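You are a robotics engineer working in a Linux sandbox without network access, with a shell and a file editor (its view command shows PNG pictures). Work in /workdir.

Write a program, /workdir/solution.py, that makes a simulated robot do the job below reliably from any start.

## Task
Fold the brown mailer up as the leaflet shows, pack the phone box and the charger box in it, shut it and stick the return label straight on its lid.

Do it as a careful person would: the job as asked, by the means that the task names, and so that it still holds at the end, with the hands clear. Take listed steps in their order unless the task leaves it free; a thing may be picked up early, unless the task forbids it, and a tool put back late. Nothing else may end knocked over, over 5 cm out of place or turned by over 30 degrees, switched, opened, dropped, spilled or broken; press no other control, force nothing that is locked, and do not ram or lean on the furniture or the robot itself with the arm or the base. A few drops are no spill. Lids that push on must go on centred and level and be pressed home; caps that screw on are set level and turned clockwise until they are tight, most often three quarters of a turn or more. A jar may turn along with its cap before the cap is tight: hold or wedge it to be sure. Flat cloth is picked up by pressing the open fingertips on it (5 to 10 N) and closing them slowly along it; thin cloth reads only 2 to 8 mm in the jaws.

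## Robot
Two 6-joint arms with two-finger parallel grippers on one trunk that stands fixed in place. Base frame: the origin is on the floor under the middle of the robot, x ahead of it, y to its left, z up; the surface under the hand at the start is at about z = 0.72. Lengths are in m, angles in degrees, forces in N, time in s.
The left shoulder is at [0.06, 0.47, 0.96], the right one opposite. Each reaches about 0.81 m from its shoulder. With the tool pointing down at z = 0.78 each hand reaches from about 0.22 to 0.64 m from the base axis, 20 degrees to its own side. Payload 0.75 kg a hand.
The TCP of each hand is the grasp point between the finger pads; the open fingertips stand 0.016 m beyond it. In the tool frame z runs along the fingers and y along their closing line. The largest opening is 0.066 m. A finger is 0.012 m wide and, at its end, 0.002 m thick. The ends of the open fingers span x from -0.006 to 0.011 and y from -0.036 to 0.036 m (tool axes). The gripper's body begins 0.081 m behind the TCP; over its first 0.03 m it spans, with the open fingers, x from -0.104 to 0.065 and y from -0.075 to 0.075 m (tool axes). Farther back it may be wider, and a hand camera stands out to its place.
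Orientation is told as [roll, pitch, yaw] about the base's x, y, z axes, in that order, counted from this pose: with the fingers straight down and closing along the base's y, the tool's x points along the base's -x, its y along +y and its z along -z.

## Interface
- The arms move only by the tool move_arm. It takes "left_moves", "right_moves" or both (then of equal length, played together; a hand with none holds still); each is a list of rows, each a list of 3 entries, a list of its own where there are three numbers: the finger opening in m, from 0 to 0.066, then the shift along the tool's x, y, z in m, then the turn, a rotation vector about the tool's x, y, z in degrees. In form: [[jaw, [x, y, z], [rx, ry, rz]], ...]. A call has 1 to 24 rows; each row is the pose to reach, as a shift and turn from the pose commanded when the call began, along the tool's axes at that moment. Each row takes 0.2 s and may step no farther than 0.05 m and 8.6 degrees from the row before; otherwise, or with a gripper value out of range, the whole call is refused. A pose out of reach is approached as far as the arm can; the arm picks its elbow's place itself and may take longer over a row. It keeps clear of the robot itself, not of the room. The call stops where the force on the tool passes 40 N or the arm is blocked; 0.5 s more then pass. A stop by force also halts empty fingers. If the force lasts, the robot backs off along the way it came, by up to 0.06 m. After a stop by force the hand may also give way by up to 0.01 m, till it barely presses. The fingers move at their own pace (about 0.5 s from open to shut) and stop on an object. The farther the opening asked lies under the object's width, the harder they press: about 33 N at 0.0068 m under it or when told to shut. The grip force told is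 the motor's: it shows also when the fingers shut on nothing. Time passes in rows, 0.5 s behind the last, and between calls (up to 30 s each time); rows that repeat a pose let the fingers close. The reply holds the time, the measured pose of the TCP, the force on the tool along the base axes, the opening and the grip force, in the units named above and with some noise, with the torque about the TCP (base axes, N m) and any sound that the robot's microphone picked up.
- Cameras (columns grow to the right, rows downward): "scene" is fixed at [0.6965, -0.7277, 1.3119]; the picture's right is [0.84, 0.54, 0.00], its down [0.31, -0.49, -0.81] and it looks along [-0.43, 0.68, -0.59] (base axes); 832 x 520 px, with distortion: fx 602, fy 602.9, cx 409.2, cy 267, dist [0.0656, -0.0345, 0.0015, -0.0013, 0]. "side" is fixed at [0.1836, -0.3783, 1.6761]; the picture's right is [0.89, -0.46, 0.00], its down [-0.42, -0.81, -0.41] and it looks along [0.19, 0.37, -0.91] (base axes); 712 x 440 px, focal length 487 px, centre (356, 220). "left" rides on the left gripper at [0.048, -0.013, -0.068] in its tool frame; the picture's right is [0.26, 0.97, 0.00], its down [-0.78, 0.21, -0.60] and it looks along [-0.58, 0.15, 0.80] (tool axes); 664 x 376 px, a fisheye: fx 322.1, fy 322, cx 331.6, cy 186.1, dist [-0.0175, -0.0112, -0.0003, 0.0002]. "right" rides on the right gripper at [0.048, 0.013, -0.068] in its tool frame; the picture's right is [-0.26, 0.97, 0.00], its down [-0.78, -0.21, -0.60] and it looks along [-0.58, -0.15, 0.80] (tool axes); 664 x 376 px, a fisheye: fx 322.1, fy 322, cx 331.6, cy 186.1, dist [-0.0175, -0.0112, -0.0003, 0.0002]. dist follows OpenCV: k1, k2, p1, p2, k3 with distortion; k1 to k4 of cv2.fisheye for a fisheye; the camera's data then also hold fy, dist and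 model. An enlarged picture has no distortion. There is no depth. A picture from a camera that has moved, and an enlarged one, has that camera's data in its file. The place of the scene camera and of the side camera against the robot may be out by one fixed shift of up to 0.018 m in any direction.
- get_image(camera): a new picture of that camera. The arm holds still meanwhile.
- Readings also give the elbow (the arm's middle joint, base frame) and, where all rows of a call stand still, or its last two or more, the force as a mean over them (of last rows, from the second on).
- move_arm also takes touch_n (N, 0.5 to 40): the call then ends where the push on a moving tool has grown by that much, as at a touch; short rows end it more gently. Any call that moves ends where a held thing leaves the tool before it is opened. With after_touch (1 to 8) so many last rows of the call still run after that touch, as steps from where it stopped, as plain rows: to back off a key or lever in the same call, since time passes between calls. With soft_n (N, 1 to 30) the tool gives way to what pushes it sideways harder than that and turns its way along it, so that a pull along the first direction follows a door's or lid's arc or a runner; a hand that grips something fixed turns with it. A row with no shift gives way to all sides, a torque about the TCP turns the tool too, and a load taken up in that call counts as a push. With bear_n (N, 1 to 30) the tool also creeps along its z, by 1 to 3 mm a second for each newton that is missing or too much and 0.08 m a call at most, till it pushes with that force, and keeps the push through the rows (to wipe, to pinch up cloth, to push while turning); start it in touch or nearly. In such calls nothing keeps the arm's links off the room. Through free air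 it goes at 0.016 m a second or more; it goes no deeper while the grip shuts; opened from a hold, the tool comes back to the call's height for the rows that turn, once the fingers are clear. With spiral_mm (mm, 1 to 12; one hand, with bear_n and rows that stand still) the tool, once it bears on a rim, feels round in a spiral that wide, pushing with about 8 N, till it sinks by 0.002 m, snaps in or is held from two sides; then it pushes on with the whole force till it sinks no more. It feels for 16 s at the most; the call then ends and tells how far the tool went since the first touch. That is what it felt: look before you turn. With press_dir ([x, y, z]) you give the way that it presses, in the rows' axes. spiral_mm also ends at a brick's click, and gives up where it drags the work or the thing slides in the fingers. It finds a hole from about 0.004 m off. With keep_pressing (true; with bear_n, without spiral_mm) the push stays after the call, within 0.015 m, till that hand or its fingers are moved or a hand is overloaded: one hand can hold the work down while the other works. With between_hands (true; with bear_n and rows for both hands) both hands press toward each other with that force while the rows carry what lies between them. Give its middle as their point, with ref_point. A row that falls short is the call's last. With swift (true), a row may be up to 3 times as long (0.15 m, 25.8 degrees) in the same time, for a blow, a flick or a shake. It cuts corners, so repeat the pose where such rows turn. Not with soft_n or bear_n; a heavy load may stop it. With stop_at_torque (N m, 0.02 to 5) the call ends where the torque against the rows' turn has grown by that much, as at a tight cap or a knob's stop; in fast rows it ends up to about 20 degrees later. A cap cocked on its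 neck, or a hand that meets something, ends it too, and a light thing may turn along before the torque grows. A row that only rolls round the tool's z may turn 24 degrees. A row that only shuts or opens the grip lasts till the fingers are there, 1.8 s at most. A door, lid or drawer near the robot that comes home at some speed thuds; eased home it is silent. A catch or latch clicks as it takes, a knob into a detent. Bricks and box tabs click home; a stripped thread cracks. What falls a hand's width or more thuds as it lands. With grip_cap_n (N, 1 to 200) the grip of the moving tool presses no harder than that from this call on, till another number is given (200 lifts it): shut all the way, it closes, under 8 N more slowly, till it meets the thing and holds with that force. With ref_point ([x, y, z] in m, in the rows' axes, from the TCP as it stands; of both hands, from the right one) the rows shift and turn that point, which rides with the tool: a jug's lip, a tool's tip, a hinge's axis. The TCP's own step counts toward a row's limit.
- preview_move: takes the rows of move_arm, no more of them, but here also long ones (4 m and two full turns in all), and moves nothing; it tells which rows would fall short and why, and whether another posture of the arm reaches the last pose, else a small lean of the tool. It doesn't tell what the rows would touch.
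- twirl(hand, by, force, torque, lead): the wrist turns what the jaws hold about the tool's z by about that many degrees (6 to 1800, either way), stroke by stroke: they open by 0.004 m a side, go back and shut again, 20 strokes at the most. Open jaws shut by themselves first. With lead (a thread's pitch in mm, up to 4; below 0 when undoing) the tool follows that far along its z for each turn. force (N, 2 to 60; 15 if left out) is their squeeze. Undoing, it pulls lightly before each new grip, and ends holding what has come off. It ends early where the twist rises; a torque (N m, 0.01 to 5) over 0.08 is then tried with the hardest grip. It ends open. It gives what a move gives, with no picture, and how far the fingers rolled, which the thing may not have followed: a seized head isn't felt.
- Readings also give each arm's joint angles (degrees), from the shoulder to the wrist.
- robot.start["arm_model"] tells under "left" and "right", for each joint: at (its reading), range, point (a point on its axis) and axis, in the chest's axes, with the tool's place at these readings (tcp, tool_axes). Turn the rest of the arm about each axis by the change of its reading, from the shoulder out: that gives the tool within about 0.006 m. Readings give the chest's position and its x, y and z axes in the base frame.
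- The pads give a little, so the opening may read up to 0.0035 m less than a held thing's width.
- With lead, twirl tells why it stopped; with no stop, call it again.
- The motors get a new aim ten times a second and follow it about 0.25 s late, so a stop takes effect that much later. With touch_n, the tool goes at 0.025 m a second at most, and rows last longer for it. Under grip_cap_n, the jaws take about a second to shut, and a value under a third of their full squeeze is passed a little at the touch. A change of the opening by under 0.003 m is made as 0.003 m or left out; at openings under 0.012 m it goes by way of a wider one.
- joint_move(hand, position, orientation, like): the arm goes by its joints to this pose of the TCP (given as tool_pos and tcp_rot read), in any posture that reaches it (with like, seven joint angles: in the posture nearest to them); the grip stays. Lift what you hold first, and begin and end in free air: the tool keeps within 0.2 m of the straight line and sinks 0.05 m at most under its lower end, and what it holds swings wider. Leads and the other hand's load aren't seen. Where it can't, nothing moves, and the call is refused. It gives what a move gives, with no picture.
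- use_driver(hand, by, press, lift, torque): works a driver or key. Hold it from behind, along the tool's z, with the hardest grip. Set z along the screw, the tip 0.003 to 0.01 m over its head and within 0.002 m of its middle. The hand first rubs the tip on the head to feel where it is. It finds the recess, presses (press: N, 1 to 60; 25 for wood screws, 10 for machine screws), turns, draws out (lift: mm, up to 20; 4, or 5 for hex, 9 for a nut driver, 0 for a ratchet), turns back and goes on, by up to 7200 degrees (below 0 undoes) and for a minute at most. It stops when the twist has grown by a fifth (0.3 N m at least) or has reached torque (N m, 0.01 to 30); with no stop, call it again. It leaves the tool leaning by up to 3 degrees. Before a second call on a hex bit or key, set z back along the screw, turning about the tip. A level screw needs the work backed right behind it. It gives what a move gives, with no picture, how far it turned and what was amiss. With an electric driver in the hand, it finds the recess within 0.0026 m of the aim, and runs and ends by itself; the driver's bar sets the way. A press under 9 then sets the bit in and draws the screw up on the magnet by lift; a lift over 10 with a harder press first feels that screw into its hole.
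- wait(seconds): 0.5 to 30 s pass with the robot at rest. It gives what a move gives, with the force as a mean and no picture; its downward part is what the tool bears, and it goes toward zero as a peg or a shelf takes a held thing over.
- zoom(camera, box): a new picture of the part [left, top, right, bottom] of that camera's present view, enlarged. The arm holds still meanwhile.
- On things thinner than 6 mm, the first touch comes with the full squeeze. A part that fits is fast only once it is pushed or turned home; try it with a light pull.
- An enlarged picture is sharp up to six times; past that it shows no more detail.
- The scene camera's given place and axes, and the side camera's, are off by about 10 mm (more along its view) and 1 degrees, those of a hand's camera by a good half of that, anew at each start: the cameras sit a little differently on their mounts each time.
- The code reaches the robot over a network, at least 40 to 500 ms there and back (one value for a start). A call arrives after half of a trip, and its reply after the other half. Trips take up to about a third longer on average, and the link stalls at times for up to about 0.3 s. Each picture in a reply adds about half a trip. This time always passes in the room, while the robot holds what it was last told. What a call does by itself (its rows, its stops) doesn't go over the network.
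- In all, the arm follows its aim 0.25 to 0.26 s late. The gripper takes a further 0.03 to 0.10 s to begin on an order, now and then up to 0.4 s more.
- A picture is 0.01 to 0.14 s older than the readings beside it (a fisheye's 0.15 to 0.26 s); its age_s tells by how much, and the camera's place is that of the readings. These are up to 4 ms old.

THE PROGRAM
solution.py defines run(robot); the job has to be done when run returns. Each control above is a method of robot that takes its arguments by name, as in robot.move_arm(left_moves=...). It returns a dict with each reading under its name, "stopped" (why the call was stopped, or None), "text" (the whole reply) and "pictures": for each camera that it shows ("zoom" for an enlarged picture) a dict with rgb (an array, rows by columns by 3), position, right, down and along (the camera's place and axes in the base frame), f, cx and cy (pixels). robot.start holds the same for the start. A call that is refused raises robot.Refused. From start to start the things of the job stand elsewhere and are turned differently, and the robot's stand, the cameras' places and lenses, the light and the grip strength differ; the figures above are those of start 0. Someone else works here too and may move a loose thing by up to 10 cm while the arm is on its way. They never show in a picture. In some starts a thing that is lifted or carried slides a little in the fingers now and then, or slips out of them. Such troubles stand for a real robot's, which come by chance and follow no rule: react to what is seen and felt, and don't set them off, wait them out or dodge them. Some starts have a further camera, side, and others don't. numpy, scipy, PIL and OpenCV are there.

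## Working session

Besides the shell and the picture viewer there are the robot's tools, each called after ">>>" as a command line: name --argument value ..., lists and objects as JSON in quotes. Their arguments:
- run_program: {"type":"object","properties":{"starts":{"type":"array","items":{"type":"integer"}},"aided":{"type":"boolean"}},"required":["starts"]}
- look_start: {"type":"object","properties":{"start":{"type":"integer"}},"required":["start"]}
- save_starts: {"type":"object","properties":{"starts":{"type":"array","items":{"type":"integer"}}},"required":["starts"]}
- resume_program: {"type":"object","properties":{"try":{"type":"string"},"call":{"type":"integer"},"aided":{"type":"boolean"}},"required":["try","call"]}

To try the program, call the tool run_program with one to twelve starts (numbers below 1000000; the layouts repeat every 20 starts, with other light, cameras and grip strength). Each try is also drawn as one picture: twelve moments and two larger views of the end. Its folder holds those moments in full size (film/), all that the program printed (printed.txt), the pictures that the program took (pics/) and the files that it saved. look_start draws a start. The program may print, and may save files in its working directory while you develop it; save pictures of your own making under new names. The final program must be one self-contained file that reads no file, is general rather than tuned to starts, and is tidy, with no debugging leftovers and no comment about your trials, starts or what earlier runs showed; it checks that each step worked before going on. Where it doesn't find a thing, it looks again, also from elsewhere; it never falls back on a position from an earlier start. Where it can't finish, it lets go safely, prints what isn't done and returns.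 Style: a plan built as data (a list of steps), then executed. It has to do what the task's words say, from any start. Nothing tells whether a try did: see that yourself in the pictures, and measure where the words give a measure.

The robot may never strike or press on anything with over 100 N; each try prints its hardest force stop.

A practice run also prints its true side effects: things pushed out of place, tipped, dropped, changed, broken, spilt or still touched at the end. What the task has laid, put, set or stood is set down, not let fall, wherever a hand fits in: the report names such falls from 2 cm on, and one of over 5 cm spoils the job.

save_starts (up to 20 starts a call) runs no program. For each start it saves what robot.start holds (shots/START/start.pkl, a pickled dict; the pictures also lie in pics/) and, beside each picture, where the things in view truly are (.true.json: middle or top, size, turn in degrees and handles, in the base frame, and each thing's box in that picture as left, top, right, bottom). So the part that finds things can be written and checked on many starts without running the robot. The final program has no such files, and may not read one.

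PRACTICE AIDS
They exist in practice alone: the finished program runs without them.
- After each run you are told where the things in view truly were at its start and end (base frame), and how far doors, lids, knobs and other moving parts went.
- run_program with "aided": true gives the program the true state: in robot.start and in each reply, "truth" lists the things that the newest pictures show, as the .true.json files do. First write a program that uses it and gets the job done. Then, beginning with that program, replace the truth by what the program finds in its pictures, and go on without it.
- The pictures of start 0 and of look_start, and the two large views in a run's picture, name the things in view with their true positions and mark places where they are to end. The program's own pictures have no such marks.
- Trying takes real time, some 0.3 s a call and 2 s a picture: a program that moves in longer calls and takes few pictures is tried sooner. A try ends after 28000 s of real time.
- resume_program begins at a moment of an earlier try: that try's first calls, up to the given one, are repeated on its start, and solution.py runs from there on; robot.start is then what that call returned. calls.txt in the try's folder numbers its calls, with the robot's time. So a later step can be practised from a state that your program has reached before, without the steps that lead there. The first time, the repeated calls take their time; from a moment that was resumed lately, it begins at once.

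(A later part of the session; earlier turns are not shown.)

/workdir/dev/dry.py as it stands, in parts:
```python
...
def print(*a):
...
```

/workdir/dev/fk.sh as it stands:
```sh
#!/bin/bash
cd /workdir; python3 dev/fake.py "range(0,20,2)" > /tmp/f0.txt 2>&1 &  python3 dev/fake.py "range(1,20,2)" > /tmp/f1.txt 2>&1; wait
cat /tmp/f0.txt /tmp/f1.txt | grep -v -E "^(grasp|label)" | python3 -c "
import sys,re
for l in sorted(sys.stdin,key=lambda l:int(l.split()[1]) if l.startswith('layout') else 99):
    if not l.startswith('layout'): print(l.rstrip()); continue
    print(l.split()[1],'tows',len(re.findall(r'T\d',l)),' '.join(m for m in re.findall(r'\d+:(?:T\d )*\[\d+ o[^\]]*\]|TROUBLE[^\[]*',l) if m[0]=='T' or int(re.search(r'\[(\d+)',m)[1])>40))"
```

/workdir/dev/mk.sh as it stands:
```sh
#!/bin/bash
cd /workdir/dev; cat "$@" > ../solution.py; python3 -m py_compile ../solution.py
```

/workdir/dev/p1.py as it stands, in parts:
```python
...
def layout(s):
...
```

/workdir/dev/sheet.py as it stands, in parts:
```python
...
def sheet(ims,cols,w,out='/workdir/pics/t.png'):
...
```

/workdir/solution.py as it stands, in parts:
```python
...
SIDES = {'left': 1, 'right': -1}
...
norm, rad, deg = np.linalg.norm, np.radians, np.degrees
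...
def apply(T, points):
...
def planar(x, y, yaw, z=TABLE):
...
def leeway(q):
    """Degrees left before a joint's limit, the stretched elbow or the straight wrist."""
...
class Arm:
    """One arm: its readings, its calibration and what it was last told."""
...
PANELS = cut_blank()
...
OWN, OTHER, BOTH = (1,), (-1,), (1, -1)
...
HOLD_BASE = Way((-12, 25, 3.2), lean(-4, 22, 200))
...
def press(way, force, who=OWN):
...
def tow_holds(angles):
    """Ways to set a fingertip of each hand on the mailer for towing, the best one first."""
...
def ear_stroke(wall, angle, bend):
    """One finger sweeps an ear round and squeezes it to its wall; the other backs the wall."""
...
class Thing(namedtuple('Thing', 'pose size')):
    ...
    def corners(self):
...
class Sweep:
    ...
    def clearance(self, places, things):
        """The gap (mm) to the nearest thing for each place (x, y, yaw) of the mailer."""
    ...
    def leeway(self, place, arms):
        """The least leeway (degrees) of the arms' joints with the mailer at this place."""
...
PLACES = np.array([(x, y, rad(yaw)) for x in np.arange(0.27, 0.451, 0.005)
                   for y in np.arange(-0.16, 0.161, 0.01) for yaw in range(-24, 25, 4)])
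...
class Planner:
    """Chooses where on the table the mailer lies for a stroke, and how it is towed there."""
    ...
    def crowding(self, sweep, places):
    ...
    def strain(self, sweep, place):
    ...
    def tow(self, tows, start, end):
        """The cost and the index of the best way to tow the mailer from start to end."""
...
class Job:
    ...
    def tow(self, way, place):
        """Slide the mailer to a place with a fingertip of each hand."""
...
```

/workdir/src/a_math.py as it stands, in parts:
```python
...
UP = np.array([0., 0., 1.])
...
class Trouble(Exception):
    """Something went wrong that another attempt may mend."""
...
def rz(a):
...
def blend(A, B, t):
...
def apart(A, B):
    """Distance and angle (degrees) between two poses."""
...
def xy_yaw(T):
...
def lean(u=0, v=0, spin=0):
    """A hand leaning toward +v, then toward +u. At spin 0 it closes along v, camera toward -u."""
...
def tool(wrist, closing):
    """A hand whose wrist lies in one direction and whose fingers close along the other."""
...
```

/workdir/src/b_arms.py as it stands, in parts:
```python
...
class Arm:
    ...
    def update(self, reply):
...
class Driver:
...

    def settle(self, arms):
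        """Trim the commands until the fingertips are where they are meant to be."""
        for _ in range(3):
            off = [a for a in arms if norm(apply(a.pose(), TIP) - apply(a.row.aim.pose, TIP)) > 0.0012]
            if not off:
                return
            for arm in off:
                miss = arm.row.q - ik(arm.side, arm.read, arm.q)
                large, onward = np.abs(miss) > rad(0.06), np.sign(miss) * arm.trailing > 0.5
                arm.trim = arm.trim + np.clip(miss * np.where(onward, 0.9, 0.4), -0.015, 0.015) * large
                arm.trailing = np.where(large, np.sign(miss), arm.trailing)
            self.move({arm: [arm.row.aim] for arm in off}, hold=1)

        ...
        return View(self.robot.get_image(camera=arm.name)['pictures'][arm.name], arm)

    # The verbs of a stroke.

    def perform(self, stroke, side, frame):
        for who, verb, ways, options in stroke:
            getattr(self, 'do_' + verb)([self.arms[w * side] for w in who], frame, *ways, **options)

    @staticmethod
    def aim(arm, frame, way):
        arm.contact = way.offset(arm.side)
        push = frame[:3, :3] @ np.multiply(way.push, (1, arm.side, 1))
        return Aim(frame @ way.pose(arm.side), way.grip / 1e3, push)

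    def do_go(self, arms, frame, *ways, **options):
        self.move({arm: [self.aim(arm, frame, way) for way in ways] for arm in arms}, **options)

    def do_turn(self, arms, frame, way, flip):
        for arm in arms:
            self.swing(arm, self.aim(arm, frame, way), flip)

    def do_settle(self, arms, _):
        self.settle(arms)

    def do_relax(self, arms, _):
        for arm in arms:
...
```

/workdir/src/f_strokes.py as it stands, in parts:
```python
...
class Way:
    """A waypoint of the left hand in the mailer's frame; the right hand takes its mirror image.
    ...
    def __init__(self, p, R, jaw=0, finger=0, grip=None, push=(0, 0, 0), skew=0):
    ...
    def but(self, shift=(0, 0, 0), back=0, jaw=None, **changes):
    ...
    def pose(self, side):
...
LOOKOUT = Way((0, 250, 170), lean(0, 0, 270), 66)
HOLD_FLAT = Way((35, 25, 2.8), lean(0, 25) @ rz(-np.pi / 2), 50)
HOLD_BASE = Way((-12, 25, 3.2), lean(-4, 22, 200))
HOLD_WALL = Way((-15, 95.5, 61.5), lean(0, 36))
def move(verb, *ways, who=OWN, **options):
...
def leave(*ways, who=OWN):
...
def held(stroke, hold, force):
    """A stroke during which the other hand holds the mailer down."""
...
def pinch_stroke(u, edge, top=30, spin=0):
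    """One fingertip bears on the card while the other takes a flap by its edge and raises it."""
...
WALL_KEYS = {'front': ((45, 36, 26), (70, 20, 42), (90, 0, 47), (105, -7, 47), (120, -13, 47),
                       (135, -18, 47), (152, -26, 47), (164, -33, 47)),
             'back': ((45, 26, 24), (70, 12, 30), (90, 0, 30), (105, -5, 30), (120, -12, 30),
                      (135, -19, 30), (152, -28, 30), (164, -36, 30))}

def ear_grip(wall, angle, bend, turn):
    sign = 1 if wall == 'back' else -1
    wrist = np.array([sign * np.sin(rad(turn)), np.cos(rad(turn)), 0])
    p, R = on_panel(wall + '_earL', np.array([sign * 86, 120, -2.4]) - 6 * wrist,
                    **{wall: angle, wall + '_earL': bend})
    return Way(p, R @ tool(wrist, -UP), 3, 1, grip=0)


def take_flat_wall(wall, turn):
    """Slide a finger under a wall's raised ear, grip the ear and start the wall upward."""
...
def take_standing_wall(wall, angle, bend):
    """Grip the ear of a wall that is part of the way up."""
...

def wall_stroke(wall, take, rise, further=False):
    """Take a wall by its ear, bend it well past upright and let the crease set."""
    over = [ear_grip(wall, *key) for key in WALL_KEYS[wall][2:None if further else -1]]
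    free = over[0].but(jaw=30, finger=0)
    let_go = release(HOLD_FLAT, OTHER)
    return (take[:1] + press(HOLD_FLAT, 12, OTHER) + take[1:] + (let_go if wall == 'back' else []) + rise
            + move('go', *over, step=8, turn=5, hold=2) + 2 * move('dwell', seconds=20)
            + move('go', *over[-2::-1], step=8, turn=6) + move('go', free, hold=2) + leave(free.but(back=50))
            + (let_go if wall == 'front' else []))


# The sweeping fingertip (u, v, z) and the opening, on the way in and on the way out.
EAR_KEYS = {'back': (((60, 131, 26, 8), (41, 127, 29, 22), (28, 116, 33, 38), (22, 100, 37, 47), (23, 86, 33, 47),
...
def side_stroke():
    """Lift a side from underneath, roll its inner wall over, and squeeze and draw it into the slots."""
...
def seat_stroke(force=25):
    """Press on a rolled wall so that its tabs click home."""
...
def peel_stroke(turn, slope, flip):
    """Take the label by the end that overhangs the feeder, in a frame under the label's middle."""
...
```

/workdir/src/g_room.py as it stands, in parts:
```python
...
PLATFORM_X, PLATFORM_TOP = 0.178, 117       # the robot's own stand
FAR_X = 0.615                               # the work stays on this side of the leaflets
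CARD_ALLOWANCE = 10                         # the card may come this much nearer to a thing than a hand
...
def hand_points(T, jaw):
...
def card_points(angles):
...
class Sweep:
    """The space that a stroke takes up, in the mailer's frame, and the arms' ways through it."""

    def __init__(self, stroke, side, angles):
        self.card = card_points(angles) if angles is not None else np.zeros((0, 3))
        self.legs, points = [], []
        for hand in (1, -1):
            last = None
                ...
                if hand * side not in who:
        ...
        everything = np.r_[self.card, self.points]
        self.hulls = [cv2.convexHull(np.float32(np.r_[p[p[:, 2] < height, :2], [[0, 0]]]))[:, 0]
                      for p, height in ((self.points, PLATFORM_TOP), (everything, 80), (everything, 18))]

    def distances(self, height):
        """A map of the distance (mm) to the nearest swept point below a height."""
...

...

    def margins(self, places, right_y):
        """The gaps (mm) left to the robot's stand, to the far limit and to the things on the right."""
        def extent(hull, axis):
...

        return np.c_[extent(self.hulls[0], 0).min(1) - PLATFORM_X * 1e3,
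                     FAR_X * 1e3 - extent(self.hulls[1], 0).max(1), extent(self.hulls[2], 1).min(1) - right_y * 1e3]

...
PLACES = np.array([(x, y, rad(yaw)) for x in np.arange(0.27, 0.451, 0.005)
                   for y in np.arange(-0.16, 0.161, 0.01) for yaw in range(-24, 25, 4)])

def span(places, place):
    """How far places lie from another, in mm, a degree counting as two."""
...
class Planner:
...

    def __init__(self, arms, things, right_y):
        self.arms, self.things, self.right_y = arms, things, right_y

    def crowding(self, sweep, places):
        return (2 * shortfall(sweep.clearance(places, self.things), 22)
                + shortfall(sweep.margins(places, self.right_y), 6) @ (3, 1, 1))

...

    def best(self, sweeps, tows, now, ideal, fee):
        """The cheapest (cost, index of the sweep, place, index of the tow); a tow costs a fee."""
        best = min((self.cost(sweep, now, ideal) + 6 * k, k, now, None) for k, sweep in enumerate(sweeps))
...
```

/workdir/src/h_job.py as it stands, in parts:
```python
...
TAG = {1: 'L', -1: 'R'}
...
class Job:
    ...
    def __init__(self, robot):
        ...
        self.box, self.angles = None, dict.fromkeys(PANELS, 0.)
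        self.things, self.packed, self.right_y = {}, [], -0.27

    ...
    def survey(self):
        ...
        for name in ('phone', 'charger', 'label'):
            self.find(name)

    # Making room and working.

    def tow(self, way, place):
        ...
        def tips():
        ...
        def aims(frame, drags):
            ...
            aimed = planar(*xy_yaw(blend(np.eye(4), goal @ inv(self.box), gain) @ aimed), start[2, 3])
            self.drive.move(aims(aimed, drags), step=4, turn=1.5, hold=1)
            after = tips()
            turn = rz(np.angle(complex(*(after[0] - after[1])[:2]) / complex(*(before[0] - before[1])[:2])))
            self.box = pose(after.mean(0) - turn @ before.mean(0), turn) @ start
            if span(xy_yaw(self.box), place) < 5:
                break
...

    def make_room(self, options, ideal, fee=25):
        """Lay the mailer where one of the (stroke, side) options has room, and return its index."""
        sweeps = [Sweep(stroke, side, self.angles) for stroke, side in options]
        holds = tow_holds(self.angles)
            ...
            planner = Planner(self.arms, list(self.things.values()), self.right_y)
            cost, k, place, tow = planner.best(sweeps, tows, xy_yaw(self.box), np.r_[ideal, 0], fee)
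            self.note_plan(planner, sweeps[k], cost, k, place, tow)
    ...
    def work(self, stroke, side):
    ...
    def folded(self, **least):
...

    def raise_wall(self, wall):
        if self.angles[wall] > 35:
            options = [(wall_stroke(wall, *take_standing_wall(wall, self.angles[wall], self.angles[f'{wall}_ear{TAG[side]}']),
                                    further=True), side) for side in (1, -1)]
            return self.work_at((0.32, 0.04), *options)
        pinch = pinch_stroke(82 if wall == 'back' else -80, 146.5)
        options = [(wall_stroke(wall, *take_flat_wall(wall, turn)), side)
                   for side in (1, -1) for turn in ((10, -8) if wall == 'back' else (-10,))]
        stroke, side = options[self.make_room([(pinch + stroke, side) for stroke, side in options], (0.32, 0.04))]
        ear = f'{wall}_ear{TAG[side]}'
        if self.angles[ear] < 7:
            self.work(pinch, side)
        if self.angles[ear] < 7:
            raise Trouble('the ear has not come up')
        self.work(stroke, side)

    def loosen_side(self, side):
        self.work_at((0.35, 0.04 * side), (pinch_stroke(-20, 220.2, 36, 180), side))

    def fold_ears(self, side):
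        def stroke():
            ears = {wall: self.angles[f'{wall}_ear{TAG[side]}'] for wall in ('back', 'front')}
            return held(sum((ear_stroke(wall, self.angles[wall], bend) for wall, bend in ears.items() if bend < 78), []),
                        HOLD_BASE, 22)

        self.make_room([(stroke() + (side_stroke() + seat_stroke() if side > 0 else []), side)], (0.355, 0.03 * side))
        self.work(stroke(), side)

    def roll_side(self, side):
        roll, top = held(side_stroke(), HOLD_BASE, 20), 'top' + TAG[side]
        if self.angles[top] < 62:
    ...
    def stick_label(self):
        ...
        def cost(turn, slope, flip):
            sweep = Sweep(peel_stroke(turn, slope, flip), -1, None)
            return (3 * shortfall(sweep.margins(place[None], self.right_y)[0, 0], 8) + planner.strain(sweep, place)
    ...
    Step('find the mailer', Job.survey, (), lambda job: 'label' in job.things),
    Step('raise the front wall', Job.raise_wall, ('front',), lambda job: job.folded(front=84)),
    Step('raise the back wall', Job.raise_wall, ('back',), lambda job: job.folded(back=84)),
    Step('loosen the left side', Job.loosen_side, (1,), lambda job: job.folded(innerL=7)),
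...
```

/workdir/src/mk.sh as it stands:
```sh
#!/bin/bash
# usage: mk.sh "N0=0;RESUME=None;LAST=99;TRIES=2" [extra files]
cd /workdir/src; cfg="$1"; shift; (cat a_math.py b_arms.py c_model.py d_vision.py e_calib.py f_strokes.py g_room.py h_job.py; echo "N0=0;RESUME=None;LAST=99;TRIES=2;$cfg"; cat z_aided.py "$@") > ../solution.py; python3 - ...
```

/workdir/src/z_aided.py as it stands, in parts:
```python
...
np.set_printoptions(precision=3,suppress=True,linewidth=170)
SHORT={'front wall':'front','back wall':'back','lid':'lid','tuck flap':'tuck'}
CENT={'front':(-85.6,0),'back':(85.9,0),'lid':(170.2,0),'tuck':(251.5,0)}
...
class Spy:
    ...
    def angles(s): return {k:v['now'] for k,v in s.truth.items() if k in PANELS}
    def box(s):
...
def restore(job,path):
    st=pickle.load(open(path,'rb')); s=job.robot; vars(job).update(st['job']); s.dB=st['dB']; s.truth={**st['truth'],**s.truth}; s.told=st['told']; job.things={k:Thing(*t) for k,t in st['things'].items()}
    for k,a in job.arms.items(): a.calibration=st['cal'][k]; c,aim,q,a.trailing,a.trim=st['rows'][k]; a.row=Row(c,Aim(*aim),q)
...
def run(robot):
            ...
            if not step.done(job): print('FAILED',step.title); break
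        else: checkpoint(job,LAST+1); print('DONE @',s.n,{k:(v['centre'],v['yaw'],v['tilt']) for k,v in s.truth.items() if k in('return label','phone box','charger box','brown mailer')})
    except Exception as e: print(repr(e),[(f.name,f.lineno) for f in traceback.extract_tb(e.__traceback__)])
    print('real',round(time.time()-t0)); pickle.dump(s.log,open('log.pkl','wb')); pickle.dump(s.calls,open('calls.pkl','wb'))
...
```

View /workdir/pics/t.png

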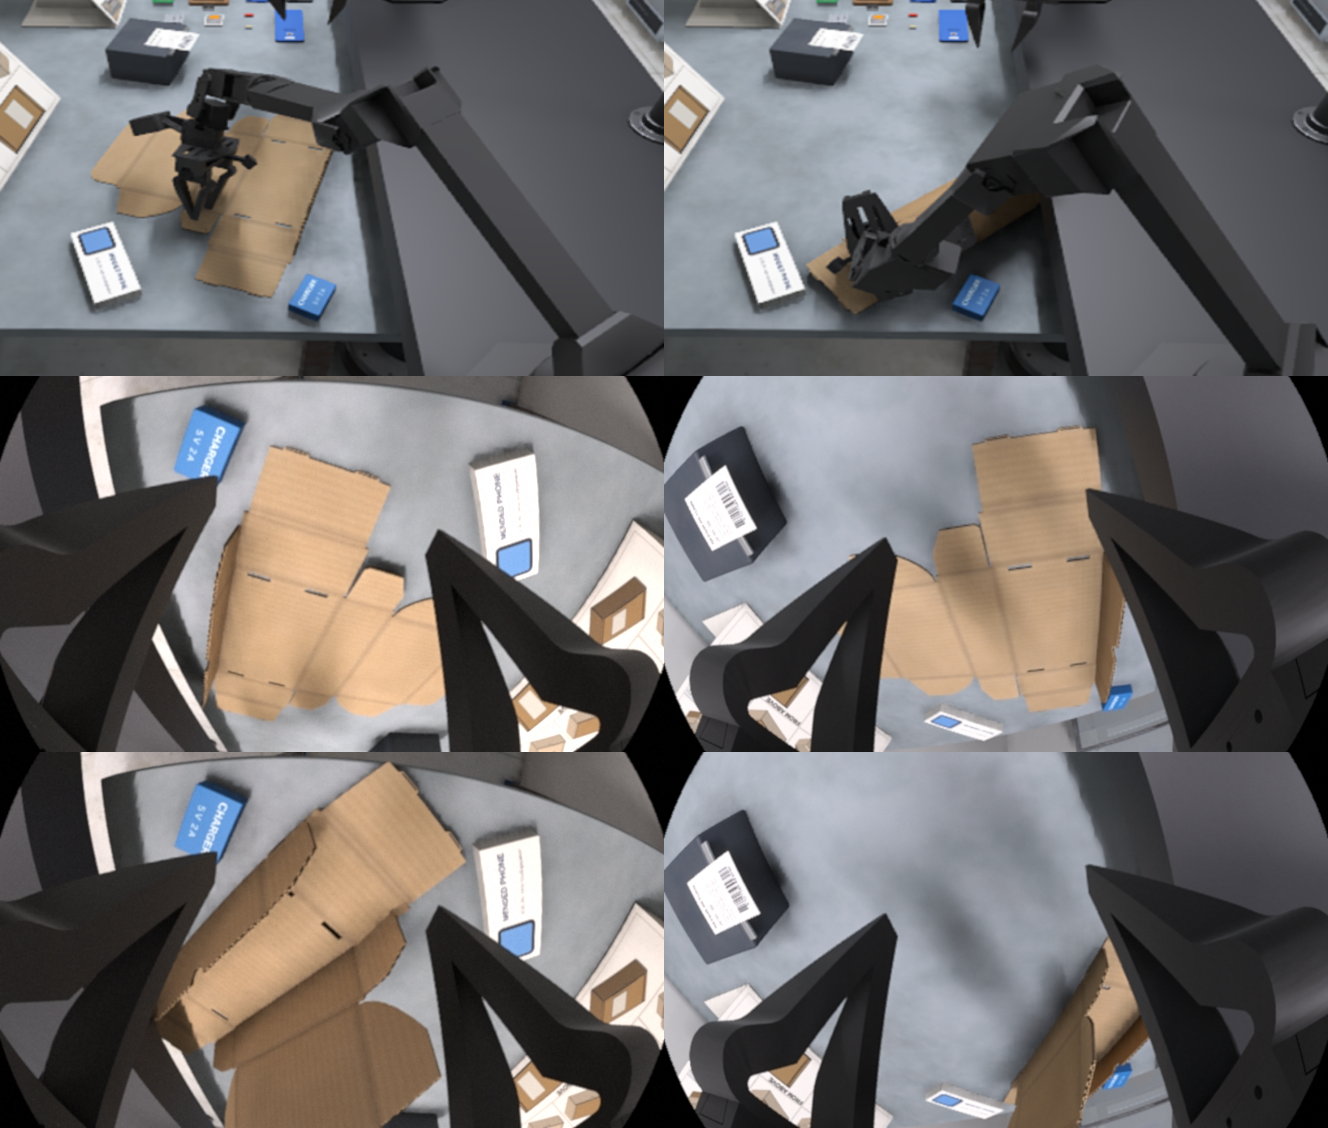

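```bash
cd /workdir/src; python3 - <<'E'
s=open('f_strokes.py').read()
s=s.replace("HOLD_FLAT = Way((35, 25, 2.8), lean(0, 25) @ rz(-np.pi / 2), 50)\n","HOLD_FLAT = {'front': Way((35, 25, 2.8), lean(0, 25, 90), 50), 'back': Way((0, 207, 2.8), lean(0, 9, 90), 50)}\n")
s=s.replace("""                      (135, -19, 30), (152, -28, 30), (164, -36, 30))}""","""                      (135, -19, 30), (152, -28, 30))}""")
s=s.replace("return Way(p, R @ tool(wrist, -UP), 3, 1, grip=0)","return Way(p, R @ tool(wrist, -UP), 3, 1, grip=0, push=(0, 0, min(0, 90 - angle) / 15))")
a=s.index("def wall_stroke("); b=s.index("# The sweeping fingertip")
s=s[:a]+'''def wall_stroke(wall, take, rise):
    """Take a wall by its ear, bend it well past upright and let the crease set."""
    over = [ear_grip(wall, *key) for key in WALL_KEYS[wall][2:]]
    free = over[0].but(jaw=30, finger=0)
    return held(take + rise + move('go', *over, step=8, turn=5, hold=2) + move('dwell', seconds=30)
                + move('go', *over[-2::-1], step=8, turn=6) + move('go', free, hold=2) + leave(free.but(back=50)),
                HOLD_FLAT[wall], 12)


'''+s[b:]
open('f_strokes.py','w').write(s)
s=open('g_room.py').read()
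s=s.replace("""        self.hulls = [cv2.convexHull(np.float32(np.r_[p[p[:, 2] < height, :2], [[0, 0]]]))[:, 0]
                      for p, height in ((self.points, PLATFORM_TOP), (everything, 80), (everything, 18))]""","""        raised = np.r_[self.card[self.card[:, 2] > 70], self.points]
        self.hulls = [cv2.convexHull(np.float32(np.r_[p[p[:, 2] < height, :2], [[0, 0]]]))[:, 0]
                      for p, height in ((raised, PLATFORM_TOP), (everything, 80), (everything, 18))]""")
s=s.replace("""    def __init__(self, stroke, side, angles):
        self.card = card_points(angles) if angles is not None else np.zeros((0, 3))""","""    def __init__(self, stroke, side, *shapes):
        self.card = np.vstack([np.zeros((0, 3))] + [card_points(angles) for angles in shapes])""")
open('g_room.py','w').write(s)
s=open('h_job.py').read()
s=s.replace("Sweep(peel_stroke(turn, slope, flip), -1, None)","Sweep(peel_stroke(turn, slope, flip), -1)")
s=s.replace("""    def make_room(self, options, ideal, fee=25):
        \"\"\"Lay the mailer where one of the (stroke, side) options has room, and return its index.\"\"\"
        sweeps = [Sweep(stroke, side, self.angles) for stroke, side in options]""","""    def make_room(self, options, ideal, fee=25, **folds):
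        \"\"\"Lay the mailer where one of the (stroke, side) options has room, and return its index.\"\"\"
        sweeps = [Sweep(stroke, side, self.angles, {**self.angles, **folds}) for stroke, side in options]""")
a=s.index("    def raise_wall("); b=s.index("    def loosen_side")
s=s[:a]+'''    def raise_wall(self, wall):
        ears = {side: f'{wall}_ear{TAG[side]}' for side in TAG}
        if self.angles[wall] > 35:
            pinch, takes = [], [(take_standing_wall(wall, self.angles[wall], self.angles[ears[side]]), side) for side in TAG]
        else:
            pinch = pinch_stroke(82 if wall == 'back' else -80, 146.5)
            takes = [(take_flat_wall(wall, turn), side) for side in TAG for turn in ((10, -8) if wall == 'back' else (-10,))]
        options = [(pinch + wall_stroke(wall, *take), side) for take, side in takes]
        take, side = takes[self.make_room(options, (0.32, 0.04), **{wall: 150})]
        if pinch and self.angles[ears[side]] < 7:
            self.work(pinch, side)
            if self.angles[ears[side]] < 7:
                raise Trouble('the ear has not come up')
        self.work(wall_stroke(wall, *take), side)

'''+s[b:]
s=s.replace("""            self.drive.move(aims(aimed, drags), step=4, turn=1.5, hold=1)
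            after = tips()""","""            free = self.drive.attempt(self.drive.move, aims(aimed, drags), step=4, turn=1.5, hold=1)
            after = tips()""").replace("if span(xy_yaw(self.box), place) < 5:","if not free or span(xy_yaw(self.box), place) < 5:")
s=s.replace("job.folded(front=84)","job.folded(front=82)").replace("job.folded(back=84)","job.folded(back=82)")
open('h_job.py','w').write(s)
s=open('b_arms.py').read()
s=s.replace('''    def settle(self, arms):''','''    @staticmethod
    def attempt(action, *arguments, **options):
        """Tell whether an action ran to its end."""
        try:
            action(*arguments, **options)
        except Trouble:
            return False
        return True

    def settle(self, arms):''')
open('b_arms.py','w').write(s)
E
./mk.sh "TRIES=3"; cat ../dev/fake.py | head -50; time ../dev/fk.sh
```

```text
"a perfect robot with a scripted mailer, to catch plain bugs and to see the plans"
import sys,os,json,glob,time
src=open('/workdir/solution.py').read(); exec(src); os.chdir('/tmp')
class Refused(Exception): pass
class Fake:
    Refused=Refused
    def __init__(s): s.q={n:postures(g,pose([0.38,0.17*g,0.96],DOWN))[0] for n,g in SIDES.items()}; s.T={n:fk(g,s.q[n]) for n,g in SIDES.items()}; s.w={n:0.066 for n in SIDES}; s.t=0; s.start=s.wait(0); s.held=0.003
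    def wait(s,seconds):
        s.t+=seconds; r=dict(time=s.t,text='',stopped=None)
        for n,g in SIDES.items():
            q=s.q[n]+sag(g,s.q[n]); T=fk(g,q); M=T[:3,:3]@DOWN
            r.update({n+'_tool_pos':T[:3,3],n+'_tcp_rot':deg([np.arctan2(M[2,1],M[2,2]),-np.arcsin(M[2,0]),np.arctan2(M[1,0],M[0,0])]),n+'_joint angles':np.insert(deg(q),2,0),n+'_gripper_width':s.w[n] or s.held,n+'_grasp_force':0})
        return r
    def move_arm(s,**kw):
        for n,g in SIDES.items():
            rows=kw.get(n+'_moves'); T0=s.T[n]
            for j,p,r in rows or[]:
                T=T0@pose(p,rot(rad(r))); d,a=apart(T,s.T[n]); assert d<0.05 and a<8.6 and len(rows)<=24
                s.T[n]=T; s.q[n]=ik(g,T,s.q[n]); s.w[n]=j; k=len(rows)
        return s.wait(0.2*k+0.8)
    def joint_move(s,hand,position,orientation,like):
        a=rad(orientation); s.T[hand]=pose(position,rz(a[2])@ry(a[1])@rx(a[0])@DOWN); s.q[hand]=ik(SIDES[hand],s.T[hand],rad(like)[[0,1,3,4,5,6]]); return s.wait(3)
exec(open('/workdir/dev/p1.py').read().split('def layout(s):')[1].split('UPW=')[0].join(['def layout(s):','']))
EFFECT=[{},dict(front=88),dict(back=88),dict(innerL=14),dict(innerR=14),dict(front_earR=90,back_earR=90),dict(front_earL=90,back_earL=90),dict(outerL=90,topL=90,innerL=90),dict(outerR=90,topR=90,innerR=90),{},{},dict(lid=66,wingL=88,wingR=88),dict(lid=48,tuck=59),dict(lid=74,tuck=99),dict(lid=91,tuck=88),{}]
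for L in eval(sys.argv[1]):
    f=Fake(); job=Job(f); p,job.things=layout(L); job.box=planar(*p); out=[]; t0=time.time()
    def note(self,planner,sweep,cost,k,place,tow):
        if tow is not None: out.append(f'T{tow}')
        else: out.append(f'[{cost:.0f}'+(f' o{k} {place[0]*1e3:.0f},{place[1]*1e3:.0f},{deg(place[2]):.0f} g{sweep.clearance(place[None],planner.things)[0]:.0f} m{sweep.margins(place[None],self.right_y).min():.0f} l{sweep.leeway(place,self.arms):.0f}]' if cost>25 else ']'))
    Job.note_plan=note; Job.look=lambda self:[self.lookout(g) for g in(1,-1)]; Job.find=lambda self,n:self.things[n]
    def work(self,stroke,side):
        self.drive.perform(stroke,side,self.box); self.look(); self.angles.update(EFFECT[i]); self.angles.update({k:14 for k in PANELS if '_ear' in k and i<3 and k.startswith(step.arguments[0])})
    Job.work=work; Driver.do_feel=lambda *a,**k:0
    for i,step in list(enumerate(PLAN))[1:]:
        f.held=0.003; out.append(f'{i}:')
        try: step.act(job,*step.arguments)
        except Trouble as e: out.append(f'TROUBLE {e} {[(x.name,x.lineno) for x in traceback.extract_tb(e.__traceback__)][1:3]}'); job.angles.update(EFFECT[i])
    print('layout',L,f'sim {f.t:.0f} cpu {time.time()-t0:.0f}',' '.join(out).replace(': ',':'),flush=True)
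0 tows 5 
1 tows 8 2:T0 [53 o0 326,38,-12 g2 m3 l7] 5:T0 [42 o0 391,49,-19 g8 m15 l7] 6:T0 [53 o0 396,1,-13 g2 m34 l6]
2 tows 8 2:T0 T0 T0 [80 o0 316,10,4 g2 m-1 l7]
3 tows 7 5:T0 [50 o0 397,159,5 g12 m60 l7]
4 tows 7 2:T0 [52 o1 327,27,10 g2 m4 l11]
5 tows 6 
6 tows 7 2:[41 o0 330,51,-0 g2 m7 l12] 5:T0 T0 [367 o0 322,-47,-4 g-10 m-8 l21]
7 tows 4 
8 tows 7 2:T0 [55 o0 327,0,8 g2 m4 l5] 5:T3 [78 o0 350,89,25 g28 m23 l-1]
9 tows 6 
10 tows 6 
11 tows 4 
12 tows 6 
13 tows 8 2:T0 [60 o0 333,60,-16 g8 m-2 l9] 8:T1 [54 o0 447,23,23 g18 m1 l1]
14 tows 9 2:T0 T0 [49 o1 321,69,0 g2 m7 l15]
15 tows 7 
16 tows 3 
17 tows 9 2:T0 [210 o0 322,48,1 g-8 m8 l12]
18 tows 8 1:T1 [50 o0 327,-23,-8 g2 m5 l15] 2:[232 o2 327,-23,-8 g-8 m5 l9] 3:T0 [41 o0 340,-31,-16 g8 m15 l16] 6:T0 [222 o0 345,-31,-15 g-8 m16 l6] 7:T3 [42 o0 364,29,-8 g2 m45 l7]
19 tows 6 2:T0 [43 o0 321,16,1 g2 m6 l7]
real	1m47.163s
user	3m6.790s
sys	0m10.659s
```

```bash
cd /workdir; cat > dev/q1.py <<'E'
import sys,json,glob
exec(open('/workdir/solution.py').read())
exec(open('/workdir/dev/p1.py').read().split('def layout(s):')[1].split('UPW=')[0].join(['def layout(s):','']))
arms={s:Arm(n) for n,s in SIDES.items()}
import cv2
ims=[]
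for L,place in ((17,(322,48,1)),(18,(327,-23,-8)),(2,(316,10,4)),(6,(322,-47,-4))):
    p,things=layout(L); im=np.full((500,900,3),255,np.uint8); px=lambda q:np.int32(np.c_[450-q[:,1]*1e3,650-q[:,0]*1e3])
    B=planar(place[0]/1e3,place[1]/1e3,rad(place[2]))
    ang=dict(front=88) if L!=6 else dict(front=88,back=88)
    st=wall_stroke('back',*take_flat_wall('back',10)) if L!=6 else held(ear_stroke('back',88,0)+ear_stroke('front',88,0),HOLD_BASE,22)
    sw=Sweep(st,1 if L!=6 else -1,ang)
    for P,c in((sw.points[sw.points[:,2]<84],(255,200,200)),(sw.points[sw.points[:,2]<27],(255,0,0)),(sw.card,(150,100,0))):
        for q in px(apply(B,P/1e3)): cv2.circle(im,tuple(q),1,c,-1)
    for k,t in things.items(): cv2.polylines(im,[px(t.corners())],True,(0,0,255),2); print(L,k,sw.clearance(xy_yaw(B)[None],[t]))
    cv2.putText(im,str(L),(10,30),0,1,(0,0,0),2); ims.append(im)
sys.path.insert(0,'dev'); from sheet import sheet; sheet(ims,2,600)
E
python3 dev/q1.py | paste - - - -
```

```text
17 label [24.469]	17 feeder [-7.5]	17 phone [-7.5]	17 charger [-7.5]
18 label [52.5]	18 feeder [43.484]	18 phone [-22.5]	18 charger [-7.5]
2 label [2.5]	2 feeder [22.484]	2 phone [2.5]	2 charger [2.5]
6 label [-9.5]	6 feeder [12.5]	6 phone [99.]	6 charger [99.]
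```

View /workdir/pics/t.png

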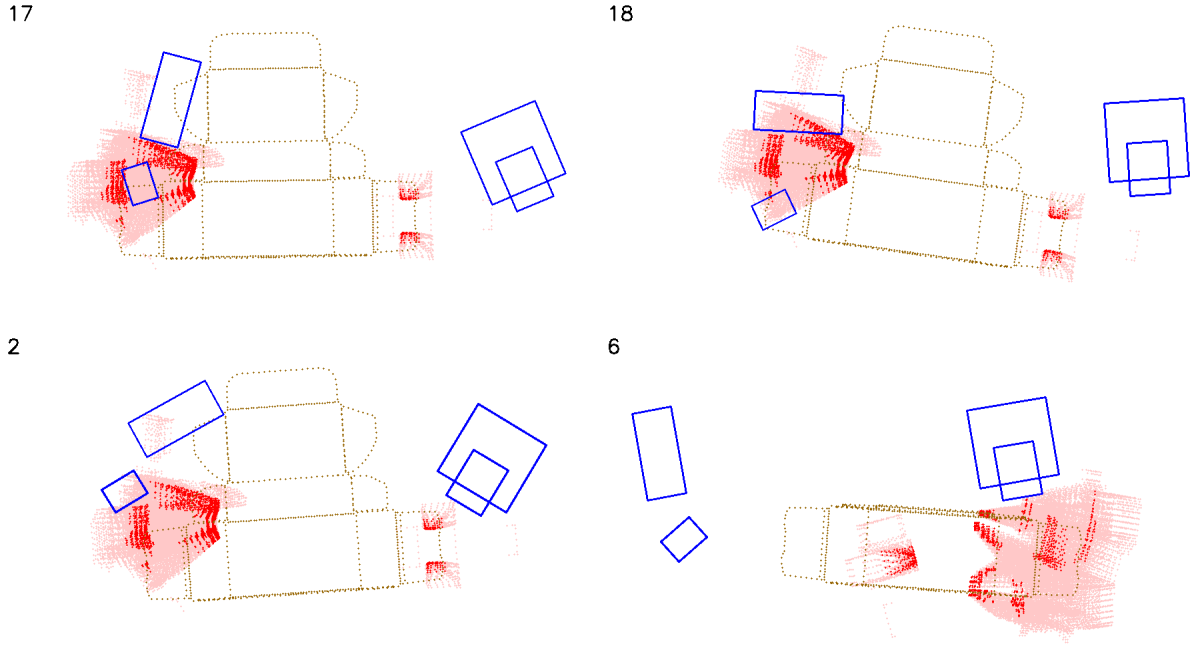

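```bash
cd /workdir/src; python3 - <<'E'
s=open('g_room.py').read()
a=s.index("        self.legs, points = [], []"); b=s.index("    def distances")
s=s[:a]+'''        self.legs, points, commanded = [], [], []
        for hand in (1, -1):
            last = None
            for who, verb, ways, options in stroke:
                if hand * side not in who:
                    continue
                if verb == 'turn':
                    last = None
                    self.legs.append((hand, options['flip'], []))
                for way in ways:
                    T = way.pose(hand)
                    count = int(max(np.divide(apart(last[0], T), (0.012, 8)))) + 1 if last else 1
                    for t in np.arange(1, count + 1) / count:
                        at, jaw = (blend(last[0], T, t), last[1] + t * (way.jaw - last[1])) if last else (T, way.jaw)
                        points.append(hand_points(at, jaw) * 1e3)
                        commanded.append(points[-1] + UP * way.push[2])
                        if t == 1 or round(t * count) % 3 == 0:
                            self.legs[-1][2].append(at)
                    last = T, way.jaw
        self.points, self.maps = np.vstack(points), {}
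        everything = np.r_[self.card, self.points]
        raised = np.vstack(commanded + [self.card[self.card[:, 2] > 70] + (CARD_ALLOWANCE, 0, 0)])
        self.hulls = [cv2.convexHull(np.float32(np.r_[p[p[:, 2] < height, :2], [[0, 0]]]))[:, 0]
                      for p, height in ((raised, PLATFORM_TOP), (everything, 80), (everything, 18))]

'''+s[b:]
open('g_room.py','w').write(s)
E
./mk.sh "TRIES=3"; time ../dev/fk.sh
```

```text
0 tows 5 
1 tows 8 2:T0 [57 o0 327,29,-17 g2 m3 l4] 5:T0 [42 o0 391,49,-19 g8 m15 l7] 6:T0 [53 o0 396,1,-13 g2 m34 l6]
2 tows 6 2:T0 [60 o0 305,4,-1 g2 m1 l7]
3 tows 7 5:T0 [68 o0 392,159,5 g2 m65 l8]
4 tows 7 
5 tows 7 
6 tows 7 2:[41 o0 330,51,-0 g2 m7 l13] 5:T0 T0 [367 o0 323,-50,-4 g-8 m-10 l22]
7 tows 4 
8 tows 7 2:T0 [41 o0 310,-0,-1 g8 m7 l5]
9 tows 6 
10 tows 6 
11 tows 4 
12 tows 5 
13 tows 8 8:T0 [50 o0 446,23,24 g18 m1 l2]
14 tows 9 
15 tows 7 
16 tows 3 
17 tows 9 2:T0 [199 o0 307,-29,0 g2 m3 l-3]
18 tows 10 1:T1 [47 o0 326,-12,-3 g2 m7 l19] 2:T0 T0 [60 o2 325,-18,-9 g2 m6 l10] 6:T0 [222 o0 345,-31,-15 g-8 m16 l6] 7:T3 [42 o0 364,29,-8 g2 m45 l7]
19 tows 6 2:T0 [57 o0 322,16,-11 g2 m9 l4]
real	1m30.670s
user	2m50.250s
sys	0m8.718s
```

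```bash
cd /workdir/src; python3 - <<'E'
s=open('g_room.py').read()
s=s.replace("for y in np.arange(-0.16, 0.161, 0.01)","for y in np.arange(-0.16, 0.241, 0.01)")
s=s.replace('''    def margins(self, places, right_y):
        """The gaps (mm) left to the robot's stand, to the far limit and to the things on the right."""''','''    def margins(self, places, bounds):
        """The gaps (mm) left to the robot's stand, to the far limit, and to the right and left bounds."""''')
s=s.replace('''        return np.c_[extent(self.hulls[0], 0).min(1) - PLATFORM_X * 1e3,
                     FAR_X * 1e3 - extent(self.hulls[1], 0).max(1), extent(self.hulls[2], 1).min(1) - right_y * 1e3]''','''        return np.c_[extent(self.hulls[0], 0).min(1) - PLATFORM_X * 1e3, FAR_X * 1e3 - extent(self.hulls[1], 0).max(1),
                     extent(self.hulls[2], 1).min(1) - bounds[0] * 1e3, (bounds[1] - places[:, 1]) * 1e3 - 110]''')
s=s.replace("@ (3, 1, 1))","@ (3, 1, 1, 1))").replace("self.right_y","self.bounds").replace("things, right_y","things, bounds")
open('g_room.py','w').write(s)
s=open('h_job.py').read()
s=s.replace("self.things, self.packed, self.right_y = {}, [], -0.27","self.things, self.packed, self.bounds = {}, [], None")
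s=s.replace("""            self.find(name)

    # Making""","""            self.find(name)
        self.bounds = -0.27, max(self.box[1, 3] + 0.22, *(thing.corners()[:, 1].max() for thing in self.things.values()))

    # Making""").replace("self.right_y","self.bounds")
open('h_job.py','w').write(s)
s=open('z_aided.py').read()
s=s.replace("self.right_y","self.bounds").replace("vars(job).update(st['job']);","vars(job).update(st['job']); job.bounds=job.bounds or (-0.27,0.3);")
open('z_aided.py','w').write(s)
s=open('../dev/fake.py').read()
s=s.replace("self.right_y","self.bounds").replace("job.box=planar(*p);","job.box=planar(*p); job.bounds=-0.27,max(p[1]+0.22,*(t.corners()[:,1].max() for t in job.things.values()));")
open('../dev/fake.py','w').write(s)
E
./mk.sh "TRIES=3"; cd ..; python3 dev/fake.py "[6]" & python3 dev/fake.py "[17]"; wait
```

```text
grasp 0 0 58
grasp 0 0 40
label (0, 22, False) 0
layout 6 sim 1266 cpu 8 1:T1 [2] 2:[41 o0 330,51,-0 g2 m7 l13] 3:[24] 4:[14] 5:T0 T0 [367 o0 323,-50,-4 g-8 m-10 l22] 6:T0 [17] 7:[17] 8:T0 [6] 9:T0 [0] 10:[0] 11:[2] 12:[0] 13:14:15:T0 [0]
grasp 0 0 58
grasp 0 0 40
label (30, 22, False) 9
layout 17 sim 1340 cpu 9 1:T0 [10] 2:T0 [199 o0 307,-29,0 g2 m3 l-3] 3:T0 [11] 4:T0 [4] 5:T0 [13] 6:T0 [40 o0 334,-39,4 g8 m8 l10] 7:[20] 8:T0 [27 o0 336,58,-4 g15 m11 l10] 9:T0 [1] 10:[1] 11:[2] 12:[0] 13:14:15:T0 [0]
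```

```bash
cd /workdir; cat > dev/q2.py <<'E'
import sys,json,glob
exec(open('/workdir/solution.py').read())
exec(open('/workdir/dev/p1.py').read().split('def layout(s):')[1].split('UPW=')[0].join(['def layout(s):','']))
arms={s:Arm(n) for n,s in SIDES.items()}
p,things=layout(6); b=-0.27,max(p[1]+0.22,*(t.corners()[:,1].max() for t in things.values())); print(b,{k:xy_yaw(t.pose) for k,t in things.items()})
pl=Planner(arms,list(things.values()),b); ang=dict.fromkeys(PANELS,0.); ang.update(front=88,back=88)
sw=Sweep(held(ear_stroke('back',88,0)+ear_stroke('front',88,0),HOLD_BASE,22),-1,ang)
c=pl.crowding(sw,PLACES); R=[]
for i in np.argsort(c)[:2500]: R.append((c[i]+pl.strain(sw,PLACES[i]),i))
tows=[Sweep(press(way,6,BOTH),1,ang) for way in tow_holds(ang)]
for t,i in sorted(R)[:8]: print(round(t),round(c[i]),PLACES[i][:2],deg(PLACES[i][2]),sw.leeway(PLACES[i],arms),pl.tow(tows,np.array([0.33,0.051,0]),PLACES[i]),[round(s.leeway(PLACES[i],arms)) for s in tows])
E
python3 dev/q2.py
```

```text
(-0.27, np.float64(0.4010202045633714)) {'label': array([ 0.443, -0.177,  0.175]), 'feeder': array([ 0.485, -0.17 ,  0.175]), 'phone': array([ 0.469,  0.361, -2.967]), 'charger': array([ 0.34 ,  0.324, -0.838])}
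278 278 [ 0.32 -0.05] -4.0 21.294166420404682 (np.float64(14.149600475645798), 0) [9, 15, 8, 9]
294 209 [0.34 0.16] 24.000000000000004 -1.3008245925885964 (np.float64(58.5), 2) [-1, -1, 3, 3]
310 99 [0.405 0.16 ] -24.000000000000004 -4.156930042156688 (np.float64(43.5), 0) [16, -10, 17, 16]
310 209 [0.335 0.16 ] 24.000000000000004 -1.6670247660979802 (np.float64(58.5), 2) [-2, -2, 3, 2]
327 306 [0.335 0.14 ] -8.0 1.5735419259531453 (np.float64(58.5), 0) [16, 11, 18, 16]
333 333 [ 0.315 -0.04 ] -4.0 21.092457289413357 (np.float64(0.0), 0) [9, 15, 7, 9]
334 219 [0.33 0.16] 24.000000000000004 -1.9792023741674791 (np.float64(48.26507068575239), 2) [-2, -2, 2, 2]
336 128 [0.395 0.16 ] -24.000000000000004 -4.107162469790564 (np.float64(46.4534969329834), 0) [17, -4, 18, 17]
```

```bash
cd /workdir/src; python3 - <<'E'
s=open('g_room.py').read()
s=s.replace('''    def best(self, sweeps, tows, now, ideal, fee):
        """The cheapest (cost, index of the sweep, place, index of the tow); a tow costs a fee."""''','''    def best(self, sweeps, tows, now, ideal, fee, handicap):
        """The cheapest (cost, index of the sweep, place, index of the tow).

        A tow costs a fee, and each sweep a handicap more than the one before.
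        """''').replace("+ 6 * k","+ handicap * k")
open('g_room.py','w').write(s)
s=open('h_job.py').read()
s=s.replace("def make_room(self, options, ideal, fee=25, **folds):","def make_room(self, options, ideal, fee=25, handicap=6, **folds):").replace("np.r_[ideal, 0], fee)","np.r_[ideal, 0], fee, handicap)")
a=s.index("    def fold_ears("); b=s.index("    def roll_side")
s=s[:a]+'''    def fold_ears(self, side):
        def stroke(walls):
            return held(sum((ear_stroke(wall, self.angles[wall], self.angles[f'{wall}_ear{TAG[side]}'])
                             for wall in walls), []), HOLD_BASE, 22)

        walls = [wall for wall in ('back', 'front') if self.angles[f'{wall}_ear{TAG[side]}'] < 78]
        choices = [(walls, side_stroke() + seat_stroke())] * (side > 0) + [(walls, []), (walls[:1], [])]
        k = self.make_room([(stroke(walls) + ahead, side) for walls, ahead in choices], (0.355, 0.03 * side), handicap=35)
        self.work(stroke(choices[k][0]), side)

'''+s[b:]
open('h_job.py','w').write(s)
E
./mk.sh "TRIES=4"; cd ..; python3 dev/fake.py "[6,1]" & python3 dev/fake.py "[18,3]"; wait
```

```text
grasp 0 0 58
grasp 0 0 40
label (0, 22, False) 0
layout 6 sim 1182 cpu 7 1:T1 [2] 2:[41 o0 330,51,-0 g2 m7 l13] 3:[24] 4:[14] 5:T0 [41 o1 330,-29,-17 g22 m15 l16] 6:[18] 7:[15] 8:T0 [8] 9:T0 [0] 10:[0] 11:[2] 12:[0] 13:14:15:T0 [0]
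grasp 0 0 58
grasp 0 0 40
label (0, 28, False) 6
layout 18 sim 1375 cpu 17 1:T1 [47 o0 326,-12,-3 g2 m7 l19] 2:T0 T0 [60 o2 325,-18,-9 g2 m6 l10] 3:T0 [39 o0 340,-30,-15 g8 m15 l17] 4:T0 [23] 5:T0 [27 o0 336,-10,23 g12 m9 l14] 6:T0 [86 o1 340,-41,-7 g2 m5 l12] 7:T0 [104 o0 377,8,-7 g-2 m55 l7] 8:T0 [12] 9:[19] 10:[19] 11:[18] 12:[4] 13:14:15:T0 [0]
grasp 0 0 58
grasp 0 0 40
label (30, 22, False) 9
layout 1 sim 1304 cpu 11 1:T0 [17] 2:T0 [57 o0 327,29,-17 g2 m3 l4] 3:T0 [10] 4:T0 [6] 5:T0 [42 o0 391,49,-19 g8 m15 l7] 6:T0 [53 o0 396,1,-13 g2 m34 l6] 7:[21] 8:T0 [26 o0 397,38,-16 g15 m10 l10] 9:[14] 10:[14] 11:[14] 12:[7] 13:14:15:T0 [1]
grasp 4 0 58
grasp 0 0 40
label (0, 22, False) 0
layout 3 sim 1278 cpu 11 1:T0 [24] 2:T0 [6] 3:[5] 4:T0 [15] 5:T0 [47 o0 402,179,5 g22 m51 l3] 6:T0 [3] 7:[3] 8:[36 o0 353,32,-8 g12 m4 l10] 9:T0 [1] 10:[1] 11:[2] 12:[0] 13:14:15:T0 [0]
```

```bash
cd /workdir/src; python3 - <<'E'
s=open('z_aided.py').read()
s=s.replace("SHORT={'front wall'","""import builtins
_trace=open('trace.txt','w')
def print(*a):
    line=' '.join(map(str,a)); _trace.write(line+'\\n'); _trace.flush()
    if globals().get('LOUD') or line.startswith(('FAILED','DONE','real','ERROR')): builtins.print(line[:260])
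SHORT={'front wall'""",1).replace("except Exception as e: print(repr(e),","except Exception as e: print('ERROR',repr(e),")
s=s.replace("{k:(v['centre'],v['yaw'],v['tilt']) for k,v in s.truth.items() if k in('return label','phone box','charger box','brown mailer')}","[(v['centre'],v['yaw'],v['tilt']) for k,v in s.truth.items() if k in('return label','brown mailer')]")
open('z_aided.py','w').write(s)
E
./mk.sh "TRIES=4"
```

```text
(no output)
```

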